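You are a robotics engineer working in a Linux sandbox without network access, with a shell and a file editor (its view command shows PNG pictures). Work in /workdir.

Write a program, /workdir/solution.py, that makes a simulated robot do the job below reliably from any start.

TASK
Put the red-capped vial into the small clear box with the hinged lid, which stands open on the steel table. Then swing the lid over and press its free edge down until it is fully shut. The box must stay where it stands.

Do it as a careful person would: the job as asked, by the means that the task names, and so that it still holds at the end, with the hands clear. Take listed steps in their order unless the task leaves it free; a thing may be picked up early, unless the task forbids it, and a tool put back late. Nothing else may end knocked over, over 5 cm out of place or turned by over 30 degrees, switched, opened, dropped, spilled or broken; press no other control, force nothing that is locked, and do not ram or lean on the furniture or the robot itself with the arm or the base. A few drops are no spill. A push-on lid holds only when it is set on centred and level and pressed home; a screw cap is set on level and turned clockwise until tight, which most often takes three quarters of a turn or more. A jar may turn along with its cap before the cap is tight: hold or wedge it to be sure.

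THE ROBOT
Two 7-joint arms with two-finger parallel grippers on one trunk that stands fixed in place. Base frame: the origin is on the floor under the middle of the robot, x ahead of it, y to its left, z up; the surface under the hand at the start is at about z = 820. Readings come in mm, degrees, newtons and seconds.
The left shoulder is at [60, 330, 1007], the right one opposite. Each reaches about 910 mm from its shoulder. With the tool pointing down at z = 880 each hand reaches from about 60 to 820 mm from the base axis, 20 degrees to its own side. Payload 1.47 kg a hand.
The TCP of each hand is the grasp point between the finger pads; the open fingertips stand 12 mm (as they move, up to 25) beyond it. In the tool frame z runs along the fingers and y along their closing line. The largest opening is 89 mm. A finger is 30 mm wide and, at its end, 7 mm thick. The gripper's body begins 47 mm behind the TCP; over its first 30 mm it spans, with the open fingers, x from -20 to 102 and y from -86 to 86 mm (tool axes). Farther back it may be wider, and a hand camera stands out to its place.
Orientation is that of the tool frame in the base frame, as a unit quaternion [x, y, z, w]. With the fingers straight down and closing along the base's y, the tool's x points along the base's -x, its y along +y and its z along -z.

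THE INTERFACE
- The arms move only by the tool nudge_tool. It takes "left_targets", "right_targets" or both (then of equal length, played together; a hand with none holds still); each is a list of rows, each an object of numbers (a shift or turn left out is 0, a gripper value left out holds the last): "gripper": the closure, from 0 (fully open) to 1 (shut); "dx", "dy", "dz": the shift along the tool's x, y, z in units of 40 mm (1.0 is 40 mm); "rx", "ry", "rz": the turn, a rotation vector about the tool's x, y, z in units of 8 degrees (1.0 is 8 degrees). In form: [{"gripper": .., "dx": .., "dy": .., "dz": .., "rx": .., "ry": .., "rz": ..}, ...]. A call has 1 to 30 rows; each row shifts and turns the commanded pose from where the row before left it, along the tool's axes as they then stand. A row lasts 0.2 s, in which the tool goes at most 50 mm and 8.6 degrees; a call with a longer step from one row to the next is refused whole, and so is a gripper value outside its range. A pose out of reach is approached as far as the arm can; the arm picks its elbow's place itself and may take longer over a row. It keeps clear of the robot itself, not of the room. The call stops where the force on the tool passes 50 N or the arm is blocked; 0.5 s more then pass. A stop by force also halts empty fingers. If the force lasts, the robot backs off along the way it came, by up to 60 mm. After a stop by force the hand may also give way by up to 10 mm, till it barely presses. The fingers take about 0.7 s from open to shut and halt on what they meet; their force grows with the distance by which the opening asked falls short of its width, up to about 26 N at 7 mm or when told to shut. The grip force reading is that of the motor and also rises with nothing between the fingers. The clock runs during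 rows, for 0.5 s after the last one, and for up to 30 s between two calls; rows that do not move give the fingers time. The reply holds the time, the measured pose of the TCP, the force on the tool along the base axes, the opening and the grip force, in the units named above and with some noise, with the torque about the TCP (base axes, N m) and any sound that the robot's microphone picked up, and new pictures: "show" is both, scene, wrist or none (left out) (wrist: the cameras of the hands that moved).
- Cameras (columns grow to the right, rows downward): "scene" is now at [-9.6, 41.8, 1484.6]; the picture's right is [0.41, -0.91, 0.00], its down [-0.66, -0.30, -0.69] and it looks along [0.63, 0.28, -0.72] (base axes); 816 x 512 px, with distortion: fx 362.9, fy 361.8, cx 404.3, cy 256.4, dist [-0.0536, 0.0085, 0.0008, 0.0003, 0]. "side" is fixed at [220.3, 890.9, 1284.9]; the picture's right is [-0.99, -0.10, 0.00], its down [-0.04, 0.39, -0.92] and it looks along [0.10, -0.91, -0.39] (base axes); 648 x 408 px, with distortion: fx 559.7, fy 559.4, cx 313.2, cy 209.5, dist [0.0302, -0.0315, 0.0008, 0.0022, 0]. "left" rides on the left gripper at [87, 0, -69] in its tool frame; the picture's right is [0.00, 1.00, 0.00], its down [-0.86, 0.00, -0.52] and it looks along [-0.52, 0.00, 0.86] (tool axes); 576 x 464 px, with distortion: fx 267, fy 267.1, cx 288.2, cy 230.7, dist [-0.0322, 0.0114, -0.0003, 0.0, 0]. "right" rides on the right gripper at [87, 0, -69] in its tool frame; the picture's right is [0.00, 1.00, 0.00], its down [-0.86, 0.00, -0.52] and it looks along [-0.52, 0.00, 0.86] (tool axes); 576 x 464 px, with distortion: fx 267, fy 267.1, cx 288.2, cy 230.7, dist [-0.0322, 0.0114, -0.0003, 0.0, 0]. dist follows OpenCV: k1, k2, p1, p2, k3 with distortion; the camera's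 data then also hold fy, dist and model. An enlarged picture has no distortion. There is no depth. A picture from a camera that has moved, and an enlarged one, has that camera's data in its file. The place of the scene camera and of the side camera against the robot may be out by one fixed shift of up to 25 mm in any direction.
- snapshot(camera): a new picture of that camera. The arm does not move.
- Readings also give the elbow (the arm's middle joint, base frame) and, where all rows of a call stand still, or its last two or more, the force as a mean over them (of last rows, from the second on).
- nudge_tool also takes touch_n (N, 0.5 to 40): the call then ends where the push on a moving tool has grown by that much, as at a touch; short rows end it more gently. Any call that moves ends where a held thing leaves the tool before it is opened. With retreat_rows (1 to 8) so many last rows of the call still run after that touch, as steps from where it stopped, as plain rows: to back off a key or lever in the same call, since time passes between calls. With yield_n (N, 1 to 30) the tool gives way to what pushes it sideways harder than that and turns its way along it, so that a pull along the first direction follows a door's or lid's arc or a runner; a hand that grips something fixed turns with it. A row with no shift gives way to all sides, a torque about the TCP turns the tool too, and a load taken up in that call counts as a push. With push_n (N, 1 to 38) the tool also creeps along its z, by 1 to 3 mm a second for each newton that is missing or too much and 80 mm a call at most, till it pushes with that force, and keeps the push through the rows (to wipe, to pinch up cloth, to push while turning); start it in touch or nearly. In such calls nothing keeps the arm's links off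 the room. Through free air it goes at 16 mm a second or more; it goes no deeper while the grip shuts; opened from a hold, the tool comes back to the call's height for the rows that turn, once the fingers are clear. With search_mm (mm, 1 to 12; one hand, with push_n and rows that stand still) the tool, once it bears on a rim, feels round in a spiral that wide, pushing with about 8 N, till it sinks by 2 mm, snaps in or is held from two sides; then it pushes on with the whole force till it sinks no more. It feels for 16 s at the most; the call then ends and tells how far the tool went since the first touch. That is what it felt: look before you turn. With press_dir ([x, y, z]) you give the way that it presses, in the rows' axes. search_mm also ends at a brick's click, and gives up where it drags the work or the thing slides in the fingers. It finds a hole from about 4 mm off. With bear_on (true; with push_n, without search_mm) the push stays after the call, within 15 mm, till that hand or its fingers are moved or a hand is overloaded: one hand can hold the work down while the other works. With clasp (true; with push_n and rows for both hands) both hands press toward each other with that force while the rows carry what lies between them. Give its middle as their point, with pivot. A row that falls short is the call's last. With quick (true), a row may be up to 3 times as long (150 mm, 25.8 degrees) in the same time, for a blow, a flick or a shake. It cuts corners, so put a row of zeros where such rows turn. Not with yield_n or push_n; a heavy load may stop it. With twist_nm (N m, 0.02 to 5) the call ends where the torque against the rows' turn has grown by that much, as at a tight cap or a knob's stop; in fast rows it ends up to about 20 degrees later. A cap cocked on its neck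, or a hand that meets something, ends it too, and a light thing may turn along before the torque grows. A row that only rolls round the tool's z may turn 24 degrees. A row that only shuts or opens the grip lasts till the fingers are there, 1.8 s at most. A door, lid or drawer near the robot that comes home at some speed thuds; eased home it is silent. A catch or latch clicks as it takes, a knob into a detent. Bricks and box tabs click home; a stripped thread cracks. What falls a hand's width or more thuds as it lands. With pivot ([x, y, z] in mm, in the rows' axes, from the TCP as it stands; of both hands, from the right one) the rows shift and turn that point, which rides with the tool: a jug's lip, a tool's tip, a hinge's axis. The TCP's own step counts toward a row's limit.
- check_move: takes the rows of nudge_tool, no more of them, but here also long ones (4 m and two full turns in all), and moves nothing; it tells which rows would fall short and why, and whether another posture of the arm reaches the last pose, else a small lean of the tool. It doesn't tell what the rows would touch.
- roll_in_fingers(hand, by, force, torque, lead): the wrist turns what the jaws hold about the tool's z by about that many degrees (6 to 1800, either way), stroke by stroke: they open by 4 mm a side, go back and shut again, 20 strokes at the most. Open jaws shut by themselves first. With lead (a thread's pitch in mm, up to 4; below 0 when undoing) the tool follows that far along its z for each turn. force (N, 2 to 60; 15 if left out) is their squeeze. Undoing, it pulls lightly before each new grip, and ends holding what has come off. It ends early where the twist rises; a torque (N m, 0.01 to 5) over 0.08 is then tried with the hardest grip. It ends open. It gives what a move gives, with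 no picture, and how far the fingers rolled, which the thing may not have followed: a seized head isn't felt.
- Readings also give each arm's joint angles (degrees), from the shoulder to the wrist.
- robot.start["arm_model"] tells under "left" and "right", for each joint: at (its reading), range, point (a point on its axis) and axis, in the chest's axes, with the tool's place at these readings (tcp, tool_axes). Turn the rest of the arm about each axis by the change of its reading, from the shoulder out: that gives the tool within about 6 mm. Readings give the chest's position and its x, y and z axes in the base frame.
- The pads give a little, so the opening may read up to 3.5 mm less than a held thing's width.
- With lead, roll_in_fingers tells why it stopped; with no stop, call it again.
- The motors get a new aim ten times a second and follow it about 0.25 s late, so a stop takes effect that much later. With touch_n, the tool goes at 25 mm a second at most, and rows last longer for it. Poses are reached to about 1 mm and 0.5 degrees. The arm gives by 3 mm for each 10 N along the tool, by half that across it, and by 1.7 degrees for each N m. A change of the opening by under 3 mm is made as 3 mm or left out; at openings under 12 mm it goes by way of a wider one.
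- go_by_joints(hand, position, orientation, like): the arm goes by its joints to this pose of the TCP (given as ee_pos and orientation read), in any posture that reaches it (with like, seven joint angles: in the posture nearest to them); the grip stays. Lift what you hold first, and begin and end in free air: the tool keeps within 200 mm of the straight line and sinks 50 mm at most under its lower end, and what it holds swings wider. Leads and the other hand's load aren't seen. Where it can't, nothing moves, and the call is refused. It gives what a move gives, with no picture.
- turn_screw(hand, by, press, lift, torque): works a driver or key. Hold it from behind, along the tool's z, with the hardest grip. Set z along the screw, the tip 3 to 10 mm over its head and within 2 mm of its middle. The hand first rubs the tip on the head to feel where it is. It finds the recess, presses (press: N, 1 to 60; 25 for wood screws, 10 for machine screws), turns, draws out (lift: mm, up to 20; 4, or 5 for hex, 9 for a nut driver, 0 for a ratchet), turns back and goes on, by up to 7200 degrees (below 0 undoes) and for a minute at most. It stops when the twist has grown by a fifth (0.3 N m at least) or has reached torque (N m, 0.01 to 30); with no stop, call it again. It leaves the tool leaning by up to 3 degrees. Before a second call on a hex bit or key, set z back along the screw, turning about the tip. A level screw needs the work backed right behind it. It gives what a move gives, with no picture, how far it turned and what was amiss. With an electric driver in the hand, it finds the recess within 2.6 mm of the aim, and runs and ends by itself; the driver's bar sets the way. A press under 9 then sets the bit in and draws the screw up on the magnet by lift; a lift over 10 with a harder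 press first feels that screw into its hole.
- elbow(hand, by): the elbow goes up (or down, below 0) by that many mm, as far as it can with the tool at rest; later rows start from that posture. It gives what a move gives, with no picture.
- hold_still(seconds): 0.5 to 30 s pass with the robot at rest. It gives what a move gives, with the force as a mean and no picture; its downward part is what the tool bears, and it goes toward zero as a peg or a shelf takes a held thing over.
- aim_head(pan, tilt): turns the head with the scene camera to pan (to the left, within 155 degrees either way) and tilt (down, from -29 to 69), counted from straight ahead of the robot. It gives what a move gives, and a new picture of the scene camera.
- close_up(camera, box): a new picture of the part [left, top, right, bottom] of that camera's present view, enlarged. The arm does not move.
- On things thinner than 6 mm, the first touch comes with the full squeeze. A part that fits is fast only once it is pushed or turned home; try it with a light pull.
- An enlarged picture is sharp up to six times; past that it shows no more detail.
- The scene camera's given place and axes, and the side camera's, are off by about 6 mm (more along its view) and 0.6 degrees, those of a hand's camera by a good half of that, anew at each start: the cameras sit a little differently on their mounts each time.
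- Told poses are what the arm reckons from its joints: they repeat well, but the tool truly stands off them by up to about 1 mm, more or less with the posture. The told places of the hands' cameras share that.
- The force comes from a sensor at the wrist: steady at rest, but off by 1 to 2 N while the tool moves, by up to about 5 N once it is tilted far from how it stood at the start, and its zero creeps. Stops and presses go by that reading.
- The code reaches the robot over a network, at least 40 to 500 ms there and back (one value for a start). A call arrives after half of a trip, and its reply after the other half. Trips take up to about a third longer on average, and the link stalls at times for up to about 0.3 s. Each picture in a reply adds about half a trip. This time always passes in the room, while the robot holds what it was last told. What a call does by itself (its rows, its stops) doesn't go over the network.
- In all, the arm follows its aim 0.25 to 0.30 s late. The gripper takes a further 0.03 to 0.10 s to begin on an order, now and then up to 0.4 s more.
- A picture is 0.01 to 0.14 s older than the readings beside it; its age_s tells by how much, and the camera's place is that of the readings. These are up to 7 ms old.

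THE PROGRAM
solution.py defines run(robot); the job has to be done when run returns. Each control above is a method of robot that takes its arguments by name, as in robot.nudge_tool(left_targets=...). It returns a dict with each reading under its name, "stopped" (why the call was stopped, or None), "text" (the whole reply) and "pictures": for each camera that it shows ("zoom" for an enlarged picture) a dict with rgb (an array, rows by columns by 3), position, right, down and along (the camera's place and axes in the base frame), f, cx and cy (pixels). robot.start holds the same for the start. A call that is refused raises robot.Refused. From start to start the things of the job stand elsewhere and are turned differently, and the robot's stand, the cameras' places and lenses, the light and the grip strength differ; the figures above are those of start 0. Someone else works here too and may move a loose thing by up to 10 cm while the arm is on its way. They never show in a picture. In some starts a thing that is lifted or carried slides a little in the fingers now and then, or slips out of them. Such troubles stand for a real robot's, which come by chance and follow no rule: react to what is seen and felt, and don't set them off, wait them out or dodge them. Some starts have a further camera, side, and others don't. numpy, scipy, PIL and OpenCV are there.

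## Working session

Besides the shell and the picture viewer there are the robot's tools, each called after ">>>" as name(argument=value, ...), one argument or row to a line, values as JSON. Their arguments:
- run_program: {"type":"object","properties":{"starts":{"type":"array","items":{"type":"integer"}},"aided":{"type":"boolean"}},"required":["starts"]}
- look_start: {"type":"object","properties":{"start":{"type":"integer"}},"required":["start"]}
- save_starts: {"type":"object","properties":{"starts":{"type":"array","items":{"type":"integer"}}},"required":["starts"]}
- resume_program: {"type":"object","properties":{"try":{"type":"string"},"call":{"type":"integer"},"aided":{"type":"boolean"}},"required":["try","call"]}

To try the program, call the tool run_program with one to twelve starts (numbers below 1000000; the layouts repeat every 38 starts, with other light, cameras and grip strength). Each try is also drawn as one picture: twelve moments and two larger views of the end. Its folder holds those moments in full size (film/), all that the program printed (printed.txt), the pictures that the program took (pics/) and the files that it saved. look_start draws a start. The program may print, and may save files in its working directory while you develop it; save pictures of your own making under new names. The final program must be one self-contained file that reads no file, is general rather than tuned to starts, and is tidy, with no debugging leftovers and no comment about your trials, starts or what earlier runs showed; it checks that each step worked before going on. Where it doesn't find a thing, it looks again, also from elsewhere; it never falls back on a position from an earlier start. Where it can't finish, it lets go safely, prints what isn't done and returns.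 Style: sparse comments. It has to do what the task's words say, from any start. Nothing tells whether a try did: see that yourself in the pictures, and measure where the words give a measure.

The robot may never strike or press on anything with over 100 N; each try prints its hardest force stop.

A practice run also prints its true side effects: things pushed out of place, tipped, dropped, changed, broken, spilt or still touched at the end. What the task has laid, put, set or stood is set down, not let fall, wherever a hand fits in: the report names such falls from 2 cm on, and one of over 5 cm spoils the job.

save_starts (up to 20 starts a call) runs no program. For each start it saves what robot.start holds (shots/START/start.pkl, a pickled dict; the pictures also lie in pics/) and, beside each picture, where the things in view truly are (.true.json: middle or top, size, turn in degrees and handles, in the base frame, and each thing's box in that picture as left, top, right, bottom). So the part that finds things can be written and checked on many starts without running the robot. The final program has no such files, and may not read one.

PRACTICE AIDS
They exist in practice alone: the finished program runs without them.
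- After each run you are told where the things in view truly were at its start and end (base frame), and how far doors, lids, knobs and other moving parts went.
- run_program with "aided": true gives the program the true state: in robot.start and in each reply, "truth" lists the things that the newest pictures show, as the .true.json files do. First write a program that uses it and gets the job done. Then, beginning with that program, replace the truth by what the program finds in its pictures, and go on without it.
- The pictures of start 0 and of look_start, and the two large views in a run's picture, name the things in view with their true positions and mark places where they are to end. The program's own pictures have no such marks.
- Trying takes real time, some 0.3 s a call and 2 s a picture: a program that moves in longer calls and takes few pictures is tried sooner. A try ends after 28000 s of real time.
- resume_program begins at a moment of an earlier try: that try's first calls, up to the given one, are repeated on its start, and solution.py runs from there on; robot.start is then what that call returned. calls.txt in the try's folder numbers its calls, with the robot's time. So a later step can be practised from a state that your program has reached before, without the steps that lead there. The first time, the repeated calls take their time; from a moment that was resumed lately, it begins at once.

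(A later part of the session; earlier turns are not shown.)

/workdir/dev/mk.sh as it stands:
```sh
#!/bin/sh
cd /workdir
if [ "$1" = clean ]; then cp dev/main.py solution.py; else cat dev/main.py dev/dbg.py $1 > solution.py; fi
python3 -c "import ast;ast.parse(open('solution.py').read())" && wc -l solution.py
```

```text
truly, at the start (base frame, mm): red-capped vial middle [401.0, 39.0, 839.0], turned -23.0 degrees; lidded sample box top [384.0, 132.0, 823.0], turned 135.0 degrees; sample box lid middle [351.0, 99.0, 900.0], turned to 110.1 degrees (shut 0.0, open 115.0); front dust flap middle [597.0, -109.0, 873.0], turned to 112.0 degrees (shut 0.0, open 150.0); front dust flap middle [522.0, 120.0, 873.0], turned to 112.0 degrees (shut 0.0, open 150.0); rear dust flap middle [606.0, 20.0, 873.0], turned to 118.0 degrees (shut 0.0, open 150.0); lidded sample box middle [384.0, 132.0, 843.0], turned 135.0 degrees; carton lid middle [631.0, -47.0, 877.0], turned to 125.0 degrees (shut 0.0, open 165.0); carton lid middle [588.0, 95.0, 877.0], turned to 125.0 degrees (shut 0.0, open 165.0); empty carton middle [601.0, -45.0, 840.0], turned -4.0 degrees; packed vial middle [544.0, 113.0, 841.0], turned -75.0 degrees; packed vial middle [542.0, 130.0, 841.0], turned 153.0 degrees; packed vial middle [565.0, 115.0, 841.0], turned -37.0 degrees; packed vial middle [563.0, 132.0, 841.0], turned 81.0 degrees; packed vial middle [586.0, 116.0, 841.0], turned 126.0 degrees; packed vial middle [585.0, 133.0, 841.0], turned 39.0 degrees
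truly, at the end (base frame, mm): red-capped vial middle [386.0, 133.0, 843.0], turned 62.0 degrees; lidded sample box top [385.0, 132.0, 823.0], turned 135.0 degrees; sample box lid middle [386.0, 133.0, 868.0], turned to -0.0 degrees (shut 0.0, open 115.0); lidded sample box middle [385.0, 132.0, 843.0], turned 135.0 degrees; front dust flap middle [522.0, 120.0, 873.0], turned to 112.0 degrees (shut 0.0, open 150.0); packed vial middle [542.0, 130.0, 841.0], turned 153.0 degrees; packed vial middle [544.0, 113.0, 841.0], turned -75.0 degrees; flip-off cap middle [566.0, 205.0, 856.0], turned -90.0 degrees; carton lid middle [588.0, 95.0, 877.0], turned to 125.0 degrees (shut 0.0, open 165.0); packed vial middle [563.0, 132.0, 841.0], turned 81.0 degrees; packed vial middle [565.0, 115.0, 841.0], turned -37.0 degrees; green-capped vial middle [566.0, 205.0, 837.0], turned -90.0 degrees; packed vial middle [585.0, 133.0, 841.0], turned 39.0 degrees; packed vial middle [586.0, 116.0, 841.0], turned 126.0 degrees; filled carton middle [586.0, 125.0, 840.0], turned -86.0 degrees; packed vial middle [608.0, 135.0, 841.0], turned -176.0 degrees
truly, parts that move: sample box lid turns from 0 (shut) to 115 (open) degrees: 110.1 at the start, -0 to 110.1 on the way, -0 at the end; front dust flap turns from 0 (shut) to 150 (open) degrees: 112 at the start, 112 to 112 on the way, 112 at the end; front dust flap turns from 0 (shut) to 150 (open) degrees: 112 at the start, 112 to 112 on the way, 112 at the end; rear dust flap turns from 0 (shut) to 150 (open) degrees: 118 at the start, 118 to 118 on the way, 118 at the end; carton lid turns from 0 (shut) to 165 (open) degrees: 125 at the start, 125 to 125 on the way, 125 at the end; carton lid turns from 0 (shut) to 165 (open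) degrees: 125 at the start, 125 to 125 on the way, 125 at the end; carton lid turns from 0 (shut) to 165 (open) degrees: 125 at the start, 125 to 125 on the way, 125 at the end; front dust flap turns from 0 (shut) to 150 (open) degrees: 112 at the start, 112 to 112 on the way, 112 at the end
Done: the vial is in the box and the lid is shut.

start 99: the program ran to its end; ended at 100 s after 51 calls; force stops 0; side effects: none; picture: runs/021_start99/film.png
truly, at the start (base frame, mm): red-capped vial middle [448.0, -181.0, 839.0], turned -83.0 degrees; lidded sample box top [459.0, 170.0, 823.0], turned 37.0 degrees; sample box lid middle [431.0, 207.0, 900.0], turned to 110.1 degrees (shut 0.0, open 115.0); lidded sample box middle [459.0, 170.0, 843.0], turned 37.0 degrees; front dust flap middle [594.0, 120.0, 873.0], turned to 112.0 degrees (shut 0.0, open 150.0); flip-off cap middle [638.0, 205.0, 856.0], turned -90.0 degrees; packed vial middle [614.0, 130.0, 841.0], turned 153.0 degrees; green-capped vial middle [638.0, 205.0, 837.0], turned -90.0 degrees; front dust flap middle [604.0, 461.0, 873.0], turned to 112.0 degrees (shut 0.0, open 150.0); packed vial middle [616.0, 113.0, 841.0], turned -75.0 degrees; packed vial middle [635.0, 132.0, 841.0], turned 81.0 degrees; front dust flap middle [669.0, -109.0, 873.0], turned to 112.0 degrees (shut 0.0, open 150.0); carton lid middle [660.0, 95.0, 877.0], turned to 125.0 degrees (shut 0.0, open 165.0); packed vial middle [637.0, 115.0, 841.0], turned -37.0 degrees; packed vial middle [657.0, 133.0, 841.0], turned 39.0 degrees; carton lid middle [668.0, 432.0, 877.0], turned to 125.0 degrees (shut 0.0, open 165.0)
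truly, at the end (base frame, mm): red-capped vial middle [461.0, 170.0, 843.0], turned -35.0 degrees; lidded sample box top [459.0, 170.0, 823.0], turned 37.0 degrees; sample box lid middle [461.0, 168.0, 868.0], turned to -0.0 degrees (shut 0.0, open 115.0); lidded sample box middle [459.0, 170.0, 843.0], turned 37.0 degrees; front dust flap middle [594.0, 120.0, 873.0], turned to 112.0 degrees (shut 0.0, open 150.0); packed vial middle [614.0, 130.0, 841.0], turned 153.0 degrees; packed vial middle [616.0, 113.0, 841.0], turned -75.0 degrees; flip-off cap middle [638.0, 205.0, 856.0], turned -90.0 degrees; carton lid middle [660.0, 95.0, 877.0], turned to 125.0 degrees (shut 0.0, open 165.0); packed vial middle [635.0, 132.0, 841.0], turned 81.0 degrees; packed vial middle [637.0, 115.0, 841.0], turned -37.0 degrees; green-capped vial middle [638.0, 205.0, 837.0], turned -90.0 degrees; packed vial middle [657.0, 133.0, 841.0], turned 39.0 degrees; packed vial middle [658.0, 116.0, 841.0], turned 126.0 degrees; filled carton middle [658.0, 125.0, 840.0], turned -86.0 degrees; packed vial middle [680.0, 118.0, 841.0], turned 77.0 degrees
truly, parts that move: sample box lid turns from 0 (shut) to 115 (open) degrees: 110.1 at the start, -0 to 110.1 on the way, -0 at the end; front dust flap turns from 0 (shut) to 150 (open) degrees: 112 at the start, 112 to 112 on the way, 112 at the end; front dust flap turns from 0 (shut) to 150 (open) degrees: 112 at the start, 112 to 112 on the way, 112 at the end; front dust flap turns from 0 (shut) to 150 (open) degrees: 112 at the start, 112 to 112 on the way, 112 at the end; carton lid turns from 0 (shut) to 165 (open) degrees: 125 at the start, 125 to 125 on the way, 125 at the end; carton lid turns from 0 (shut) to 165 (open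) degrees: 125 at the start, 125 to 125 on the way, 125 at the end; front dust flap turns from 0 (shut) to 150 (open) degrees: 112 at the start, 112 to 112 on the way, 112 at the end; carton lid turns from 0 (shut) to 165 (open) degrees: 125 at the start, 125 to 125 on the way, 125 at the end
Done: the vial is in the box and the lid is shut.

start 100: the program ran to its end; ended at 97 s after 54 calls; force stops 0; side effects: none; picture: runs/021_start100/film.png
truly, at the start (base frame, mm): red-capped vial middle [419.0, 8.0, 839.0], turned -62.0 degrees; lidded sample box top [614.0, -54.0, 823.0], turned -133.0 degrees; sample box lid middle [648.0, -86.0, 900.0], turned to 110.1 degrees (shut 0.0, open 115.0); front dust flap middle [653.0, 120.0, 873.0], turned to 112.0 degrees (shut 0.0, open 150.0); lidded sample box middle [614.0, -54.0, 843.0], turned -133.0 degrees; packed vial middle [675.0, 113.0, 841.0], turned -75.0 degrees; front dust flap middle [728.0, -109.0, 873.0], turned to 112.0 degrees (shut 0.0, open 150.0); packed vial middle [694.0, 132.0, 841.0], turned 81.0 degrees; flip-off cap middle [697.0, 205.0, 856.0], turned -90.0 degrees; transparent box middle [732.0, -230.0, 847.0], turned -88.0 degrees; carton lid middle [719.0, 95.0, 877.0], turned to 125.0 degrees (shut 0.0, open 165.0); tool drawer middle [537.0, -218.0, 700.0], slid to 0.0 (shut 0.0, open 300.0); packed vial middle [696.0, 115.0, 841.0], turned -37.0 degrees; green-capped vial middle [697.0, 205.0, 837.0], turned -90.0 degrees; packed vial middle [716.0, 133.0, 841.0], turned 39.0 degrees; packed vial middle [717.0, 116.0, 841.0], turned 126.0 degrees
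truly, at the end (base frame, mm): red-capped vial middle [613.0, -54.0, 843.0], turned -106.0 degrees; lidded sample box top [614.0, -54.0, 823.0], turned -133.0 degrees; sample box lid middle [612.0, -52.0, 868.0], turned to -0.0 degrees (shut 0.0, open 115.0); lidded sample box middle [614.0, -54.0, 843.0], turned -133.0 degrees; front dust flap middle [728.0, -109.0, 873.0], turned to 112.0 degrees (shut 0.0, open 150.0); rear dust flap middle [737.0, 20.0, 873.0], turned to 118.0 degrees (shut 0.0, open 150.0); carton lid middle [762.0, -47.0, 877.0], turned to 125.0 degrees (shut 0.0, open 165.0); front dust flap middle [653.0, 120.0, 873.0], turned to 112.0 degrees (shut 0.0, open 150.0); carton lid middle [719.0, 95.0, 877.0], turned to 125.0 degrees (shut 0.0, open 165.0); empty carton middle [732.0, -45.0, 840.0], turned -4.0 degrees; packed vial middle [675.0, 113.0, 841.0], turned -75.0 degrees; packed vial middle [696.0, 115.0, 841.0], turned -37.0 degrees; packed vial middle [673.0, 130.0, 841.0], turned 153.0 degrees; packed vial middle [694.0, 132.0, 841.0], turned 81.0 degrees; packed vial middle [717.0, 116.0, 841.0], turned 126.0 degrees; filled carton middle [717.0, 125.0, 840.0], turned -86.0 degrees
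truly, parts that move: sample box lid turns from 0 (shut) to 115 (open) degrees: 110.1 at the start, -0 to 110.1 on the way, -0 at the end; front dust flap turns from 0 (shut) to 150 (open) degrees: 112 at the start, 112 to 112 on the way, 112 at the end; front dust flap turns from 0 (shut) to 150 (open) degrees: 112 at the start, 112 to 112 on the way, 112 at the end; carton lid turns from 0 (shut) to 165 (open) degrees: 125 at the start, 125 to 125 on the way, 125 at the end; tool drawer slides from 0 (shut) to 300 (open) mm: 0 at the start, 0 to 0 on the way, 0 at the end; front dust flap turns from 0 (shut) to 150 (open) degrees: 112 at the start, 112 to 112 on the way, 112 at the end; kitchen scale tare button slides from 0 (shut) to 2 (open) mm: -0 at the start, -0 to -0 on the way, -0 at the end; carton lid turns from 0 (shut) to 165 (open) degrees: 125 at the start, 125 to 125 on the way, 125 at the end
Done: the vial is in the box and the lid is shut.

start 101: the program ran to its end; ended at 116 s after 51 calls; force stops 0; side effects: none; picture: runs/021_start101/film.png
truly, at the start (base frame, mm): red-capped vial middle [531.0, -210.0, 839.0], turned -109.0 degrees; lidded sample box top [434.0, 178.0, 823.0], turned 131.0 degrees; sample box lid middle [399.0, 147.0, 900.0], turned to 110.1 degrees (shut 0.0, open 115.0); lidded sample box middle [434.0, 178.0, 843.0], turned 131.0 degrees; front dust flap middle [574.0, 120.0, 873.0], turned to 112.0 degrees (shut 0.0, open 150.0); front dust flap middle [649.0, -109.0, 873.0], turned to 112.0 degrees (shut 0.0, open 150.0); flip-off cap middle [618.0, 205.0, 856.0], turned -90.0 degrees; packed vial middle [594.0, 130.0, 841.0], turned 153.0 degrees; rear dust flap middle [658.0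, 20.0, 873.0], turned to 118.0 degrees (shut 0.0, open 150.0); packed vial middle [596.0, 113.0, 841.0], turned -75.0 degrees; carton lid middle [683.0, -47.0, 877.0], turned to 125.0 degrees (shut 0.0, open 165.0); green-capped vial middle [618.0, 205.0, 837.0], turned -90.0 degrees; carton lid middle [640.0, 95.0, 877.0], turned to 125.0 degrees (shut 0.0, open 165.0); packed vial middle [615.0, 132.0, 841.0], turned 81.0 degrees; packed vial middle [617.0, 115.0, 841.0], turned -37.0 degrees; empty carton middle [653.0, -45.0, 840.0], turned -4.0 degrees
truly, at the end (base frame, mm): red-capped vial middle [437.0, 180.0, 843.0], turned -54.0 degrees; lidded sample box top [435.0, 178.0, 823.0], turned 131.0 degrees; sample box lid middle [437.0, 179.0, 868.0], turned to -0.0 degrees (shut 0.0, open 115.0); lidded sample box middle [435.0, 178.0, 843.0], turned 131.0 degrees; front dust flap middle [574.0, 120.0, 873.0], turned to 112.0 degrees (shut 0.0, open 150.0); flip-off cap middle [618.0, 205.0, 856.0], turned -90.0 degrees; packed vial middle [594.0, 130.0, 841.0], turned 153.0 degrees; packed vial middle [596.0, 113.0, 841.0], turned -75.0 degrees; green-capped vial middle [618.0, 205.0, 837.0], turned -90.0 degrees; packed vial middle [615.0, 132.0, 841.0], turned 81.0 degrees; carton lid middle [640.0, 95.0, 877.0], turned to 125.0 degrees (shut 0.0, open 165.0); packed vial middle [617.0, 115.0, 841.0], turned -37.0 degrees; packed vial middle [637.0, 133.0, 841.0], turned 39.0 degrees; packed vial middle [638.0, 116.0, 841.0], turned 126.0 degrees; filled carton middle [638.0, 125.0, 840.0], turned -86.0 degrees; packed vial middle [660.0, 135.0, 841.0], turned -176.0 degrees
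truly, parts that move: sample box lid turns from 0 (shut) to 115 (open) degrees: 110.1 at the start, -0 to 110.1 on the way, -0 at the end; front dust flap turns from 0 (shut) to 150 (open) degrees: 112 at the start, 112 to 112 on the way, 112 at the end; front dust flap turns from 0 (shut) to 150 (open) degrees: 112 at the start, 112 to 112 on the way, 112 at the end; rear dust flap turns from 0 (shut) to 150 (open) degrees: 118 at the start, 118 to 118 on the way, 118 at the end; carton lid turns from 0 (shut) to 165 (open) degrees: 125 at the start, 125 to 125 on the way, 125 at the end; carton lid turns from 0 (shut) to 165 (open) degrees: 125 at the start, 125 to 125 on the way, 125 at the end; carton lid turns from 0 (shut) to 165 (open) degrees: 125 at the start, 125 to 125 on the way, 125 at the end; front dust flap turns from 0 (shut) to 150 (open) degrees: 112 at the start, 112 to 112 on the way, 112 at the end
Done: the vial is in the box and the lid is shut.

start 102: the program ran to its end; ended at 88 s after 48 calls; force stops 0; side effects: none; picture: runs/021_start102/film.png
truly, at the start (base frame, mm): red-capped vial middle [419.0, 55.0, 839.0], turned 140.0 degrees; lidded sample box top [438.0, 247.0, 823.0], turned 129.0 degrees; sample box lid middle [402.0, 218.0, 900.0], turned to 110.1 degrees (shut 0.0, open 115.0); front dust flap middle [510.0, 120.0, 873.0], turned to 112.0 degrees (shut 0.0, open 150.0); front dust flap middle [520.0, 461.0, 873.0], turned to 112.0 degrees (shut 0.0, open 150.0); carton lid middle [576.0, 95.0, 877.0], turned to 125.0 degrees (shut 0.0, open 165.0); packed vial middle [532.0, 113.0, 841.0], turned -75.0 degrees; rear dust flap middle [594.0, 20.0, 873.0], turned to 118.0 degrees (shut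 0.0, open 150.0); packed vial middle [530.0, 130.0, 841.0], turned 153.0 degrees; kitchen scale tare button middle [474.0, 695.0, 879.0], slid to -0.0 (shut 0.0, open 2.0); packed vial middle [553.0, 115.0, 841.0], turned -37.0 degrees; packed vial middle [551.0, 132.0, 841.0], turned 81.0 degrees; packed vial middle [574.0, 116.0, 841.0], turned 126.0 degrees; carton lid middle [619.0, -47.0, 877.0], turned to 125.0 degrees (shut 0.0, open 165.0); packed vial middle [573.0, 133.0, 841.0], turned 39.0 degrees; carton lid middle [584.0, 432.0, 877.0], turned to 125.0 degrees (shut 0.0, open 165.0)
truly, at the end (base frame, mm): red-capped vial middle [438.0, 246.0, 843.0], turned 168.0 degrees; lidded sample box top [439.0, 247.0, 823.0], turned 129.0 degrees; sample box lid middle [441.0, 248.0, 868.0], turned to -0.0 degrees (shut 0.0, open 115.0); lidded sample box middle [439.0, 247.0, 843.0], turned 129.0 degrees; flip-off cap middle [554.0, 205.0, 856.0], turned -90.0 degrees; front dust flap middle [510.0, 120.0, 873.0], turned to 112.0 degrees (shut 0.0, open 150.0); green-capped vial middle [554.0, 205.0, 837.0], turned -90.0 degrees; packed vial middle [530.0, 130.0, 841.0], turned 153.0 degrees; packed vial middle [551.0, 132.0, 841.0], turned 81.0 degrees; packed vial middle [532.0, 113.0, 841.0], turned -75.0 degrees; carton lid middle [576.0, 95.0, 877.0], turned to 125.0 degrees (shut 0.0, open 165.0); packed vial middle [573.0, 133.0, 841.0], turned 39.0 degrees; packed vial middle [553.0, 115.0, 841.0], turned -37.0 degrees; front dust flap middle [520.0, 461.0, 873.0], turned to 112.0 degrees (shut 0.0, open 150.0); carton lid middle [584.0, 432.0, 877.0], turned to 125.0 degrees (shut 0.0, open 165.0); filled carton middle [574.0, 125.0, 840.0], turned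 -86.0 degrees
truly, parts that move: sample box lid turns from 0 (shut) to 115 (open) degrees: 110.1 at the start, -0 to 110.1 on the way, -0 at the end; front dust flap turns from 0 (shut) to 150 (open) degrees: 112 at the start, 112 to 112 on the way, 112 at the end; front dust flap turns from 0 (shut) to 150 (open) degrees: 112 at the start, 112 to 112 on the way, 112 at the end; carton lid turns from 0 (shut) to 165 (open) degrees: 125 at the start, 125 to 125 on the way, 125 at the end; rear dust flap turns from 0 (shut) to 150 (open) degrees: 118 at the start, 118 to 118 on the way, 118 at the end; kitchen scale tare button slides from 0 (shut) to 2 (open) mm: -0 at the start, -0 to -0 on the way, -0 at the end; carton lid turns from 0 (shut) to 165 (open) degrees: 125 at the start, 125 to 125 on the way, 125 at the end; carton lid turns from 0 (shut) to 165 (open) degrees: 125 at the start, 125 to 125 on the way, 125 at the end
Done: the vial is in the box and the lid is shut.
```

```bash
cd /workdir; python3 dev/brief.py runs/021_*
```

```text
021_start100 J [ 63  25  16 129] unw 0 dv 1 db 198 box 0.81 still 0.74 sd [1.5] pz [892.8] gap ['-2'] lean ['8'] ['inspect_box']
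021_start101 J [ 52  21  13 145] unw 0 dv 4 db 4 box 0.84 still 0.67 sd [1.3] pz [893.4] gap ['-2'] lean ['8'] []
021_start102 J [ 16  40  15 115] unw 0 dv 2 db 2 box 0.85 still 0.68 sd [0.3] pz [893.2] gap ['-1'] lean ['8'] []
021_start91 J [ 28  30  16 169] unw 0 dv 3 db 2 box 0.85 still 0.72 sd [0.8] pz [893.6] gap ['-1'] lean ['8'] []
021_start92 J [ 89  67  30 126] unw 0 dv 2 db 3 box 0.85 still 0.72 sd [0.3] pz [893.5] gap ['-1'] lean ['8'] []
021_start93 J [ 41  22  14 145] unw 0 dv 5 db 5 box 0.86 still 0.73 sd [0.4] pz [893.1] gap ['0'] lean ['8'] []
021_start94 J [ 66  39  28 156] unw 0 dv 4 db 2 box 0.88 still 0.74 sd [0.8] pz [893.7] gap ['-3'] lean ['8'] []
021_start95 J [ 60  33  20 161] unw 0 dv 1 db 2 box 0.86 still 0.70 sd [0.3] pz [892.8] gap ['-1'] lean ['8'] []
021_start96 J [120 156  45 171] unw 1 dv 0 db 2 box 0.82 still 0.66 sd [0.2] pz [893.3] gap ['0'] lean ['8'] ['go_by_joints']
021_start97 J [ 87  50  18 122] unw 0 dv 2 db 3 box 0.82 still 0.76 sd [1.9] pz [893.2] gap ['-4'] lean ['8'] []
021_start98 J [ 21  27  13 125] unw 0 dv 2 db 2 box 0.84 still 0.71 sd [0.6] pz [893.0] gap ['-1'] lean ['8'] []
021_start99 J [ 54  32  20 143] unw 0 dv 0 db 5 box 0.79 still 0.65 sd [0.8] pz [893.3] gap ['-1'] lean ['8'] []
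```

```bash
cd /workdir; dev/mk.sh clean; python3 - <<'E'
import ast,re,collections
s=open('solution.py').read(); t=ast.parse(s)
names=collections.Counter(re.findall(r'[A-Za-z_]\w*',s))
defs=[n.name for n in ast.walk(t) if isinstance(n,(ast.FunctionDef,ast.ClassDef))]+[x.id for n in t.body if isinstance(n,ast.Assign) for tg in n.targets for x in ast.walk(tg) if isinstance(x,ast.Name)]
print('unused:',[d for d in defs if names[d]<2 and not d.startswith('__')])
print('longest line',max(map(len,s.split('\n'))))
print([l.strip() for l in s.split('\n') if '#' in l and '---' not in l]); print(re.findall(r'open\(|pickle|truth|print\(.*',s))
E
sed -n '/def inspect_box/,/def inspect_vial/p' solution.py
```

```text
995 solution.py
unused: ['run']
longest line 117
['# The thickest part alone is kept, which drops the thin stripes of a label.']
['print("Done: the vial is in the box and the lid is shut.")', 'print(f"Not done ({reason}): {\' and \'.join(job.to_do)}.")', 'print(f"The hands could not be cleared: {reason}.")']
    def inspect_box(self, hand, pose, lids=(LID_OPEN,)):
        """Find the box near this pose from over its front, shifting the view if glare hides it."""
        viewpoints = [(0, 25, 0), (0, -30, 0), (40, 50, 0)]
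        for _ in range(6):
            point = at_height(to_world(viewpoints[0], pose), TRAVEL + 15)
            if not self.hover(hand, point, hand.yaw_near(point, pose[2] - 90)):
                return None
            box = box_near(hand.look(), pose, lids)
            if box and box.score > BOX_HINT and not box.is_near(pose, 35, 25):
                pose = box.pose
                continue
            if box and box.score > (BOX_AGAIN if self.box and box.is_near(self.box.pose, 4, 4) else BOX_MATCH):
                return box
            viewpoints.pop(0)
            if not viewpoints:
                break
        return None

    def find_box(self, hand=None, lids=(LID_OPEN,)):
        box = self.box and self.inspect_box(hand or self.nearest_hand(self.box.middle), self.box.pose, lids)
        if box:
            self.box = box
            return
        for views in self.overviews():
            for pose in box_hints(views):
                box = self.inspect_box(self.nearest_hand(pose), pose)
                if box:
                    self.box = box
                    return
        raise Unfinished("the box was not found")

    def inspect_vial(self, hand, place, turn=0):
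```

>>> run_program(
  starts=[103,104,105,106,107,108,109,110,111,112,113,114],
)

```text
start 103: the program ran to its end; ended at 83 s after 48 calls; force stops 0; side effects: none; picture: runs/022_start103/film.png
truly, at the start (base frame, mm): red-capped vial middle [544.0, -187.0, 839.0], turned -87.0 degrees; lidded sample box top [452.0, -51.0, 823.0], turned 102.0 degrees; sample box lid middle [406.0, -60.0, 900.0], turned to 110.1 degrees (shut 0.0, open 115.0); lidded sample box middle [452.0, -51.0, 843.0], turned 102.0 degrees; front dust flap middle [586.0, 70.0, 873.0], turned to 112.0 degrees (shut 0.0, open 150.0); packed vial middle [606.0, 80.0, 841.0], turned 153.0 degrees; packed vial middle [608.0, 63.0, 841.0], turned -75.0 degrees; carton lid middle [652.0, 45.0, 877.0], turned to 125.0 degrees (shut 0.0, open 165.0); front dust flap middle [661.0, -159.0, 873.0], turned to 112.0 degrees (shut 0.0, open 150.0); flip-off cap middle [630.0, 155.0, 856.0], turned -90.0 degrees; packed vial middle [627.0, 82.0, 841.0], turned 81.0 degrees; packed vial middle [629.0, 65.0, 841.0], turned -37.0 degrees; green-capped vial middle [630.0, 155.0, 837.0], turned -90.0 degrees; packed vial middle [649.0, 83.0, 841.0], turned 39.0 degrees; packed vial middle [650.0, 66.0, 841.0], turned 126.0 degrees; filled carton middle [650.0, 75.0, 840.0], turned -86.0 degrees
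truly, at the end (base frame, mm): red-capped vial middle [452.0, -52.0, 843.0], turned -66.0 degrees; lidded sample box top [452.0, -51.0, 823.0], turned 102.0 degrees; sample box lid middle [455.0, -50.0, 868.0], turned to -0.0 degrees (shut 0.0, open 115.0); lidded sample box middle [452.0, -51.0, 843.0], turned 102.0 degrees; front dust flap middle [586.0, 70.0, 873.0], turned to 112.0 degrees (shut 0.0, open 150.0); carton lid middle [652.0, 45.0, 877.0], turned to 125.0 degrees (shut 0.0, open 165.0); rear dust flap middle [670.0, -30.0, 873.0], turned to 118.0 degrees (shut 0.0, open 150.0); packed vial middle [608.0, 63.0, 841.0], turned -75.0 degrees; packed vial middle [606.0, 80.0, 841.0], turned 153.0 degrees; front dust flap middle [661.0, -159.0, 873.0], turned to 112.0 degrees (shut 0.0, open 150.0); packed vial middle [629.0, 65.0, 841.0], turned -37.0 degrees; carton lid middle [695.0, -97.0, 877.0], turned to 125.0 degrees (shut 0.0, open 165.0); packed vial middle [627.0, 82.0, 841.0], turned 81.0 degrees; empty carton middle [665.0, -95.0, 840.0], turned -4.0 degrees; packed vial middle [650.0, 66.0, 841.0], turned 126.0 degrees; packed vial middle [649.0, 83.0, 841.0], turned 39.0 degrees
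truly, parts that move: sample box lid turns from 0 (shut) to 115 (open) degrees: 110.1 at the start, -0 to 110.1 on the way, -0 at the end; front dust flap turns from 0 (shut) to 150 (open) degrees: 112 at the start, 112 to 112 on the way, 112 at the end; carton lid turns from 0 (shut) to 165 (open) degrees: 125 at the start, 125 to 125 on the way, 125 at the end; front dust flap turns from 0 (shut) to 150 (open) degrees: 112 at the start, 112 to 112 on the way, 112 at the end; front dust flap turns from 0 (shut) to 150 (open) degrees: 112 at the start, 112 to 112 on the way, 112 at the end; carton lid turns from 0 (shut) to 165 (open) degrees: 125 at the start, 125 to 125 on the way, 125 at the end; carton lid turns from 0 (shut) to 165 (open) degrees: 125 at the start, 125 to 125 on the way, 125 at the end; rear dust flap turns from 0 (shut) to 150 (open) degrees: 118 at the start, 118 to 118 on the way, 118 at the end
Done: the vial is in the box and the lid is shut.

start 104: the program ran to its end; ended at 82 s after 48 calls; force stops 0; side effects: none; picture: runs/022_start104/film.png
truly, at the start (base frame, mm): red-capped vial middle [373.0, -158.0, 839.0], turned 67.0 degrees; lidded sample box top [606.0, 164.0, 823.0], turned -47.0 degrees; sample box lid middle [640.0, 196.0, 900.0], turned to 110.1 degrees (shut 0.0, open 115.0); lidded sample box middle [606.0, 164.0, 843.0], turned -47.0 degrees; front dust flap middle [678.0, 70.0, 873.0], turned to 112.0 degrees (shut 0.0, open 150.0)
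truly, at the end (base frame, mm): red-capped vial middle [607.0, 164.0, 843.0], turned 109.0 degrees; lidded sample box top [606.0, 164.0, 823.0], turned -47.0 degrees; sample box lid middle [604.0, 162.0, 868.0], turned to -0.0 degrees (shut 0.0, open 115.0); lidded sample box middle [606.0, 164.0, 843.0], turned -47.0 degrees; front dust flap middle [678.0, 70.0, 873.0], turned to 112.0 degrees (shut 0.0, open 150.0); flip-off cap middle [722.0, 155.0, 856.0], turned -90.0 degrees; packed vial middle [698.0, 80.0, 841.0], turned 153.0 degrees; green-capped vial middle [722.0, 155.0, 837.0], turned -90.0 degrees; packed vial middle [719.0, 82.0, 841.0], turned 81.0 degrees; carton lid middle [744.0, 45.0, 877.0], turned to 125.0 degrees (shut 0.0, open 165.0); packed vial middle [721.0, 65.0, 841.0], turned -37.0 degrees; packed vial middle [741.0, 83.0, 841.0], turned 39.0 degrees; packed vial middle [742.0, 66.0, 841.0], turned 126.0 degrees; filled carton middle [742.0, 75.0, 840.0], turned -86.0 degrees; packed vial middle [764.0, 85.0, 841.0], turned -176.0 degrees; packed vial middle [764.0, 68.0, 841.0], turned 77.0 degrees
truly, parts that move: sample box lid turns from 0 (shut) to 115 (open) degrees: 110.1 at the start, -0 to 110.1 on the way, -0 at the end; front dust flap turns from 0 (shut) to 150 (open) degrees: 112 at the start, 112 to 112 on the way, 112 at the end; carton lid turns from 0 (shut) to 165 (open) degrees: 125 at the start, 125 to 125 on the way, 125 at the end; tool drawer slides from 0 (shut) to 300 (open) mm: 0 at the start, 0 to 0 on the way, 0 at the end; front dust flap turns from 0 (shut) to 150 (open) degrees: 112 at the start, 112 to 112 on the way, 112 at the end; front dust flap turns from 0 (shut) to 150 (open) degrees: 112 at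 the start, 112 to 112 on the way, 112 at the end; rear dust flap turns from 0 (shut) to 150 (open) degrees: 118 at the start, 118 to 118 on the way, 118 at the end; carton lid turns from 0 (shut) to 165 (open) degrees: 125 at the start, 125 to 125 on the way, 125 at the end
Done: the vial is in the box and the lid is shut.

start 105: the program ran to its end; ended at 100 s after 50 calls; force stops 0; side effects: none; picture: runs/022_start105/film.png
truly, at the start (base frame, mm): red-capped vial middle [387.0, -232.0, 839.0], turned 66.0 degrees; lidded sample box top [481.0, 4.0, 823.0], turned 84.0 degrees; sample box lid middle [435.0, 9.0, 900.0], turned to 110.1 degrees (shut 0.0, open 115.0); front dust flap middle [562.0, 120.0, 873.0], turned to 112.0 degrees (shut 0.0, open 150.0); lidded sample box middle [481.0, 4.0, 843.0], turned 84.0 degrees; packed vial middle [582.0, 130.0, 841.0], turned 153.0 degrees; packed vial middle [584.0, 113.0, 841.0], turned -75.0 degrees; flip-off cap middle [606.0, 205.0, 856.0], turned -90.0 degrees; carton lid middle [628.0, 95.0, 877.0], turned to 125.0 degrees (shut 0.0, open 165.0); packed vial middle [603.0, 132.0, 841.0], turned 81.0 degrees; packed vial middle [605.0, 115.0, 841.0], turned -37.0 degrees; green-capped vial middle [606.0, 205.0, 837.0], turned -90.0 degrees; packed vial middle [625.0, 133.0, 841.0], turned 39.0 degrees; packed vial middle [626.0, 116.0, 841.0], turned 126.0 degrees; filled carton middle [626.0, 125.0, 840.0], turned -86.0 degrees; packed vial middle [648.0, 135.0, 841.0], turned -176.0 degrees
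truly, at the end (base frame, mm): red-capped vial middle [482.0, 2.0, 843.0], turned 89.0 degrees; lidded sample box top [481.0, 4.0, 823.0], turned 84.0 degrees; sample box lid middle [484.0, 3.0, 868.0], turned to -0.0 degrees (shut 0.0, open 115.0); lidded sample box middle [481.0, 4.0, 843.0], turned 84.0 degrees; front dust flap middle [562.0, 120.0, 873.0], turned to 112.0 degrees (shut 0.0, open 150.0); rear dust flap middle [646.0, 20.0, 873.0], turned to 118.0 degrees (shut 0.0, open 150.0); carton lid middle [628.0, 95.0, 877.0], turned to 125.0 degrees (shut 0.0, open 165.0); carton lid middle [671.0, -47.0, 877.0], turned to 125.0 degrees (shut 0.0, open 165.0); front dust flap middle [637.0, -109.0, 873.0], turned to 112.0 degrees (shut 0.0, open 150.0); packed vial middle [584.0, 113.0, 841.0], turned -75.0 degrees; packed vial middle [582.0, 130.0, 841.0], turned 153.0 degrees; empty carton middle [641.0, -45.0, 840.0], turned -4.0 degrees; packed vial middle [605.0, 115.0, 841.0], turned -37.0 degrees; packed vial middle [603.0, 132.0, 841.0], turned 81.0 degrees; packed vial middle [626.0, 116.0, 841.0], turned 126.0 degrees; packed vial middle [625.0, 133.0, 841.0], turned 39.0 degrees
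truly, parts that move: sample box lid turns from 0 (shut) to 115 (open) degrees: 110.1 at the start, -0 to 110.1 on the way, -0 at the end; front dust flap turns from 0 (shut) to 150 (open) degrees: 112 at the start, 112 to 112 on the way, 112 at the end; carton lid turns from 0 (shut) to 165 (open) degrees: 125 at the start, 125 to 125 on the way, 125 at the end; front dust flap turns from 0 (shut) to 150 (open) degrees: 112 at the start, 112 to 112 on the way, 112 at the end; carton lid turns from 0 (shut) to 165 (open) degrees: 125 at the start, 125 to 125 on the way, 125 at the end; rear dust flap turns from 0 (shut) to 150 (open) degrees: 118 at the start, 118 to 118 on the way, 118 at the end; front dust flap turns from 0 (shut) to 150 (open) degrees: 112 at the start, 112 to 112 on the way, 112 at the end; carton lid turns from 0 (shut) to 165 (open) degrees: 125 at the start, 125 to 125 on the way, 125 at the end
Done: the vial is in the box and the lid is shut.

start 106: the program ran to its end; ended at 131 s after 74 calls; force stops 0; side effects: none; picture: runs/022_start106/film.png
truly, at the start (base frame, mm): red-capped vial middle [452.0, -269.0, 839.0], turned 144.0 degrees; lidded sample box top [407.0, 288.0, 823.0], turned -156.0 degrees; sample box lid middle [426.0, 246.0, 900.0], turned to 110.1 degrees (shut 0.0, open 115.0); front dust flap middle [613.0, 120.0, 873.0], turned to 112.0 degrees (shut 0.0, open 150.0); lidded sample box middle [407.0, 288.0, 843.0], turned -156.0 degrees; packed vial middle [635.0, 113.0, 841.0], turned -75.0 degrees; packed vial middle [633.0, 130.0, 841.0], turned 153.0 degrees; carton lid middle [679.0, 95.0, 877.0], turned to 125.0 degrees (shut 0.0, open 165.0); packed vial middle [656.0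, 115.0, 841.0], turned -37.0 degrees; rear dust flap middle [697.0, 20.0, 873.0], turned to 118.0 degrees (shut 0.0, open 150.0); packed vial middle [654.0, 132.0, 841.0], turned 81.0 degrees; packed vial middle [677.0, 116.0, 841.0], turned 126.0 degrees; packed vial middle [676.0, 133.0, 841.0], turned 39.0 degrees; flip-off cap middle [657.0, 205.0, 856.0], turned -90.0 degrees; front dust flap middle [688.0, -109.0, 873.0], turned to 112.0 degrees (shut 0.0, open 150.0); filled carton middle [677.0, 125.0, 840.0], turned -86.0 degrees
truly, at the end (base frame, mm): red-capped vial middle [410.0, 286.0, 843.0], turned -151.0 degrees; lidded sample box top [407.0, 288.0, 823.0], turned -156.0 degrees; sample box lid middle [406.0, 290.0, 868.0], turned to -0.0 degrees (shut 0.0, open 115.0); lidded sample box middle [407.0, 288.0, 843.0], turned -156.0 degrees; front dust flap middle [613.0, 120.0, 873.0], turned to 112.0 degrees (shut 0.0, open 150.0); flip-off cap middle [657.0, 205.0, 856.0], turned -90.0 degrees; green-capped vial middle [657.0, 205.0, 837.0], turned -90.0 degrees; packed vial middle [633.0, 130.0, 841.0], turned 153.0 degrees; carton drawer middle [487.0, 214.0, 700.0], slid to 0.0 (shut 0.0, open 300.0); packed vial middle [635.0, 113.0, 841.0], turned -75.0 degrees; packed vial middle [654.0, 132.0, 841.0], turned 81.0 degrees; packed vial middle [656.0, 115.0, 841.0], turned -37.0 degrees; packed vial middle [676.0, 133.0, 841.0], turned 39.0 degrees; oil-stained carton middle [687.0, 462.0, 840.0], turned -90.0 degrees; carton lid middle [679.0, 95.0, 877.0], turned to 125.0 degrees (shut 0.0, open 165.0); filled carton middle [677.0, 125.0, 840.0], turned -86.0 degrees
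truly, parts that move: sample box lid turns from 0 (shut) to 115 (open) degrees: 110.1 at the start, -0 to 110.1 on the way, -0 at the end; front dust flap turns from 0 (shut) to 150 (open) degrees: 112 at the start, 112 to 112 on the way, 112 at the end; carton lid turns from 0 (shut) to 165 (open) degrees: 125 at the start, 125 to 125 on the way, 125 at the end; rear dust flap turns from 0 (shut) to 150 (open) degrees: 118 at the start, 118 to 118 on the way, 118 at the end; front dust flap turns from 0 (shut) to 150 (open) degrees: 112 at the start, 112 to 112 on the way, 112 at the end; front dust flap turns from 0 (shut) to 150 (open) degrees: 112 at the start, 112 to 112 on the way, 112 at the end; start button slides from 0 (shut) to 4 (open) mm: -0 at the start, -0 to -0 on the way, -0 at the end; front dust flap turns from 0 (shut) to 150 (open) degrees: 112 at the start, 112 to 112 on the way, 112 at the end
Done: the vial is in the box and the lid is shut.

start 107: the program ran to its end; ended at 92 s after 48 calls; force stops 0; side effects: none; picture: runs/022_start107/film.png
truly, at the start (base frame, mm): red-capped vial middle [396.0, -27.0, 839.0], turned -51.0 degrees; lidded sample box top [358.0, -124.0, 823.0], turned 126.0 degrees; sample box lid middle [320.0, -152.0, 900.0], turned to 110.1 degrees (shut 0.0, open 115.0); front dust flap middle [497.0, 120.0, 873.0], turned to 112.0 degrees (shut 0.0, open 150.0); carton lid middle [563.0, 95.0, 877.0], turned to 125.0 degrees (shut 0.0, open 165.0); lidded sample box middle [358.0, -124.0, 843.0], turned 126.0 degrees; packed vial middle [519.0, 113.0, 841.0], turned -75.0 degrees; rear dust flap middle [581.0, 20.0, 873.0], turned to 118.0 degrees (shut 0.0, open 150.0);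 packed vial middle [517.0, 130.0, 841.0], turned 153.0 degrees; packed vial middle [540.0, 115.0, 841.0], turned -37.0 degrees; packed vial middle [538.0, 132.0, 841.0], turned 81.0 degrees; flip-off cap middle [541.0, 205.0, 856.0], turned -90.0 degrees; packed vial middle [561.0, 116.0, 841.0], turned 126.0 degrees; packed vial middle [560.0, 133.0, 841.0], turned 39.0 degrees; filled carton middle [561.0, 125.0, 840.0], turned -86.0 degrees; carton lid middle [606.0, -47.0, 877.0], turned to 125.0 degrees (shut 0.0, open 165.0)
truly, at the end (base frame, mm): red-capped vial middle [358.0, -124.0, 843.0], turned -56.0 degrees; lidded sample box top [359.0, -124.0, 823.0], turned 126.0 degrees; sample box lid middle [360.0, -122.0, 868.0], turned to -0.0 degrees (shut 0.0, open 115.0); lidded sample box middle [359.0, -124.0, 843.0], turned 126.0 degrees; front dust flap middle [572.0, -109.0, 873.0], turned to 112.0 degrees (shut 0.0, open 150.0); carton lid middle [606.0, -47.0, 877.0], turned to 125.0 degrees (shut 0.0, open 165.0); empty carton middle [576.0, -45.0, 840.0], turned -4.0 degrees; rear dust flap middle [581.0, 20.0, 873.0], turned to 118.0 degrees (shut 0.0, open 150.0); transparent box middle [576.0, -230.0, 847.0], turned -88.0 degrees; front dust flap middle [497.0, 120.0, 873.0], turned to 112.0 degrees (shut 0.0, open 150.0); front dust flap middle [507.0, 461.0, 873.0], turned to 112.0 degrees (shut 0.0, open 150.0); carton lid middle [563.0, 95.0, 877.0], turned to 125.0 degrees (shut 0.0, open 165.0); packed vial middle [519.0, 113.0, 841.0], turned -75.0 degrees; packed vial middle [540.0, 115.0, 841.0], turned -37.0 degrees; packed vial middle [517.0, 130.0, 841.0], turned 153.0 degrees; carton lid middle [571.0, 432.0, 877.0], turned to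 125.0 degrees (shut 0.0, open 165.0)
truly, parts that move: sample box lid turns from 0 (shut) to 115 (open) degrees: 110.1 at the start, -0 to 110.1 on the way, -0 at the end; front dust flap turns from 0 (shut) to 150 (open) degrees: 112 at the start, 112 to 112 on the way, 112 at the end; carton lid turns from 0 (shut) to 165 (open) degrees: 125 at the start, 125 to 125 on the way, 125 at the end; rear dust flap turns from 0 (shut) to 150 (open) degrees: 118 at the start, 118 to 118 on the way, 118 at the end; carton lid turns from 0 (shut) to 165 (open) degrees: 125 at the start, 125 to 125 on the way, 125 at the end; front dust flap turns from 0 (shut) to 150 (open) degrees: 112 at the start, 112 to 112 on the way, 112 at the end; carton lid turns from 0 (shut) to 165 (open) degrees: 125 at the start, 125 to 125 on the way, 125 at the end; front dust flap turns from 0 (shut) to 150 (open) degrees: 112 at the start, 112 to 112 on the way, 112 at the end
Done: the vial is in the box and the lid is shut.

start 108: the program ran to its end; ended at 72 s after 48 calls; force stops 0; side effects: none; picture: runs/022_start108/film.png
truly, at the start (base frame, mm): red-capped vial middle [359.0, 103.0, 839.0], turned 112.0 degrees; lidded sample box top [447.0, 47.0, 823.0], turned -53.0 degrees; sample box lid middle [484.0, 75.0, 900.0], turned to 110.1 degrees (shut 0.0, open 115.0); lidded sample box middle [447.0, 47.0, 843.0], turned -53.0 degrees; front dust flap middle [641.0, -109.0, 873.0], turned to 112.0 degrees (shut 0.0, open 150.0); front dust flap middle [566.0, 120.0, 873.0], turned to 112.0 degrees (shut 0.0, open 150.0); flip-off cap middle [610.0, 205.0, 856.0], turned -90.0 degrees; rear dust flap middle [650.0, 20.0, 873.0], turned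 to 118.0 degrees (shut 0.0, open 150.0); carton lid middle [675.0, -47.0, 877.0], turned to 125.0 degrees (shut 0.0, open 165.0); empty carton middle [645.0, -45.0, 840.0], turned -4.0 degrees; green-capped vial middle [610.0, 205.0, 837.0], turned -90.0 degrees; front dust flap middle [576.0, 461.0, 873.0], turned to 112.0 degrees (shut 0.0, open 150.0); packed vial middle [586.0, 130.0, 841.0], turned 153.0 degrees; carton lid middle [632.0, 95.0, 877.0], turned to 125.0 degrees (shut 0.0, open 165.0); packed vial middle [588.0, 113.0, 841.0], turned -75.0 degrees; packed vial middle [607.0, 132.0, 841.0], turned 81.0 degrees
truly, at the end (base frame, mm): red-capped vial middle [447.0, 45.0, 843.0], turned 150.0 degrees; lidded sample box top [447.0, 47.0, 823.0], turned -53.0 degrees; sample box lid middle [445.0, 45.0, 868.0], turned to -0.0 degrees (shut 0.0, open 115.0); lidded sample box middle [447.0, 47.0, 843.0], turned -53.0 degrees; front dust flap middle [566.0, 120.0, 873.0], turned to 112.0 degrees (shut 0.0, open 150.0); packed vial middle [588.0, 113.0, 841.0], turned -75.0 degrees; carton lid middle [632.0, 95.0, 877.0], turned to 125.0 degrees (shut 0.0, open 165.0); rear dust flap middle [650.0, 20.0, 873.0], turned to 118.0 degrees (shut 0.0, open 150.0); packed vial middle [609.0, 115.0, 841.0], turned -37.0 degrees; packed vial middle [607.0, 132.0, 841.0], turned 81.0 degrees; packed vial middle [630.0, 116.0, 841.0], turned 126.0 degrees; packed vial middle [629.0, 133.0, 841.0], turned 39.0 degrees; filled carton middle [630.0, 125.0, 840.0], turned -86.0 degrees; front dust flap middle [641.0, -109.0, 873.0], turned to 112.0 degrees (shut 0.0, open 150.0); carton lid middle [675.0, -47.0, 877.0], turned to 125.0 degrees (shut 0.0, open 165.0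); empty carton middle [645.0, -45.0, 840.0], turned -4.0 degrees
truly, parts that move: sample box lid turns from 0 (shut) to 115 (open) degrees: 110.1 at the start, -0 to 110.1 on the way, -0 at the end; front dust flap turns from 0 (shut) to 150 (open) degrees: 112 at the start, 112 to 112 on the way, 112 at the end; front dust flap turns from 0 (shut) to 150 (open) degrees: 112 at the start, 112 to 112 on the way, 112 at the end; rear dust flap turns from 0 (shut) to 150 (open) degrees: 118 at the start, 118 to 118 on the way, 118 at the end; carton lid turns from 0 (shut) to 165 (open) degrees: 125 at the start, 125 to 125 on the way, 125 at the end; front dust flap turns from 0 (shut) to 150 (open) degrees: 112 at the start, 112 to 112 on the way, 112 at the end; carton lid turns from 0 (shut) to 165 (open) degrees: 125 at the start, 125 to 125 on the way, 125 at the end; carton lid turns from 0 (shut) to 165 (open) degrees: 125 at the start, 125 to 125 on the way, 125 at the end
Done: the vial is in the box and the lid is shut.

start 109: the program ran to its end; ended at 78 s after 48 calls; force stops 0; side effects: none; picture: runs/022_start109/film.png
truly, at the start (base frame, mm): red-capped vial middle [432.0, -48.0, 839.0], turned 33.0 degrees; lidded sample box top [519.0, 42.0, 823.0], turned 80.0 degrees; sample box lid middle [473.0, 50.0, 900.0], turned to 110.1 degrees (shut 0.0, open 115.0); front dust flap middle [569.0, 120.0, 873.0], turned to 112.0 degrees (shut 0.0, open 150.0); lidded sample box middle [519.0, 42.0, 843.0], turned 80.0 degrees; front dust flap middle [644.0, -109.0, 873.0], turned to 112.0 degrees (shut 0.0, open 150.0); flip-off cap middle [613.0, 205.0, 856.0], turned -90.0 degrees; packed vial middle [589.0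, 130.0, 841.0], turned 153.0 degrees; packed vial middle [591.0, 113.0, 841.0], turned -75.0 degrees; green-capped vial middle [613.0, 205.0, 837.0], turned -90.0 degrees; packed vial middle [610.0, 132.0, 841.0], turned 81.0 degrees; carton lid middle [635.0, 95.0, 877.0], turned to 125.0 degrees (shut 0.0, open 165.0); packed vial middle [612.0, 115.0, 841.0], turned -37.0 degrees; packed vial middle [632.0, 133.0, 841.0], turned 39.0 degrees; transparent box middle [648.0, -230.0, 847.0], turned -88.0 degrees; carton lid middle [678.0, -47.0, 877.0], turned to 125.0 degrees (shut 0.0, open 165.0)
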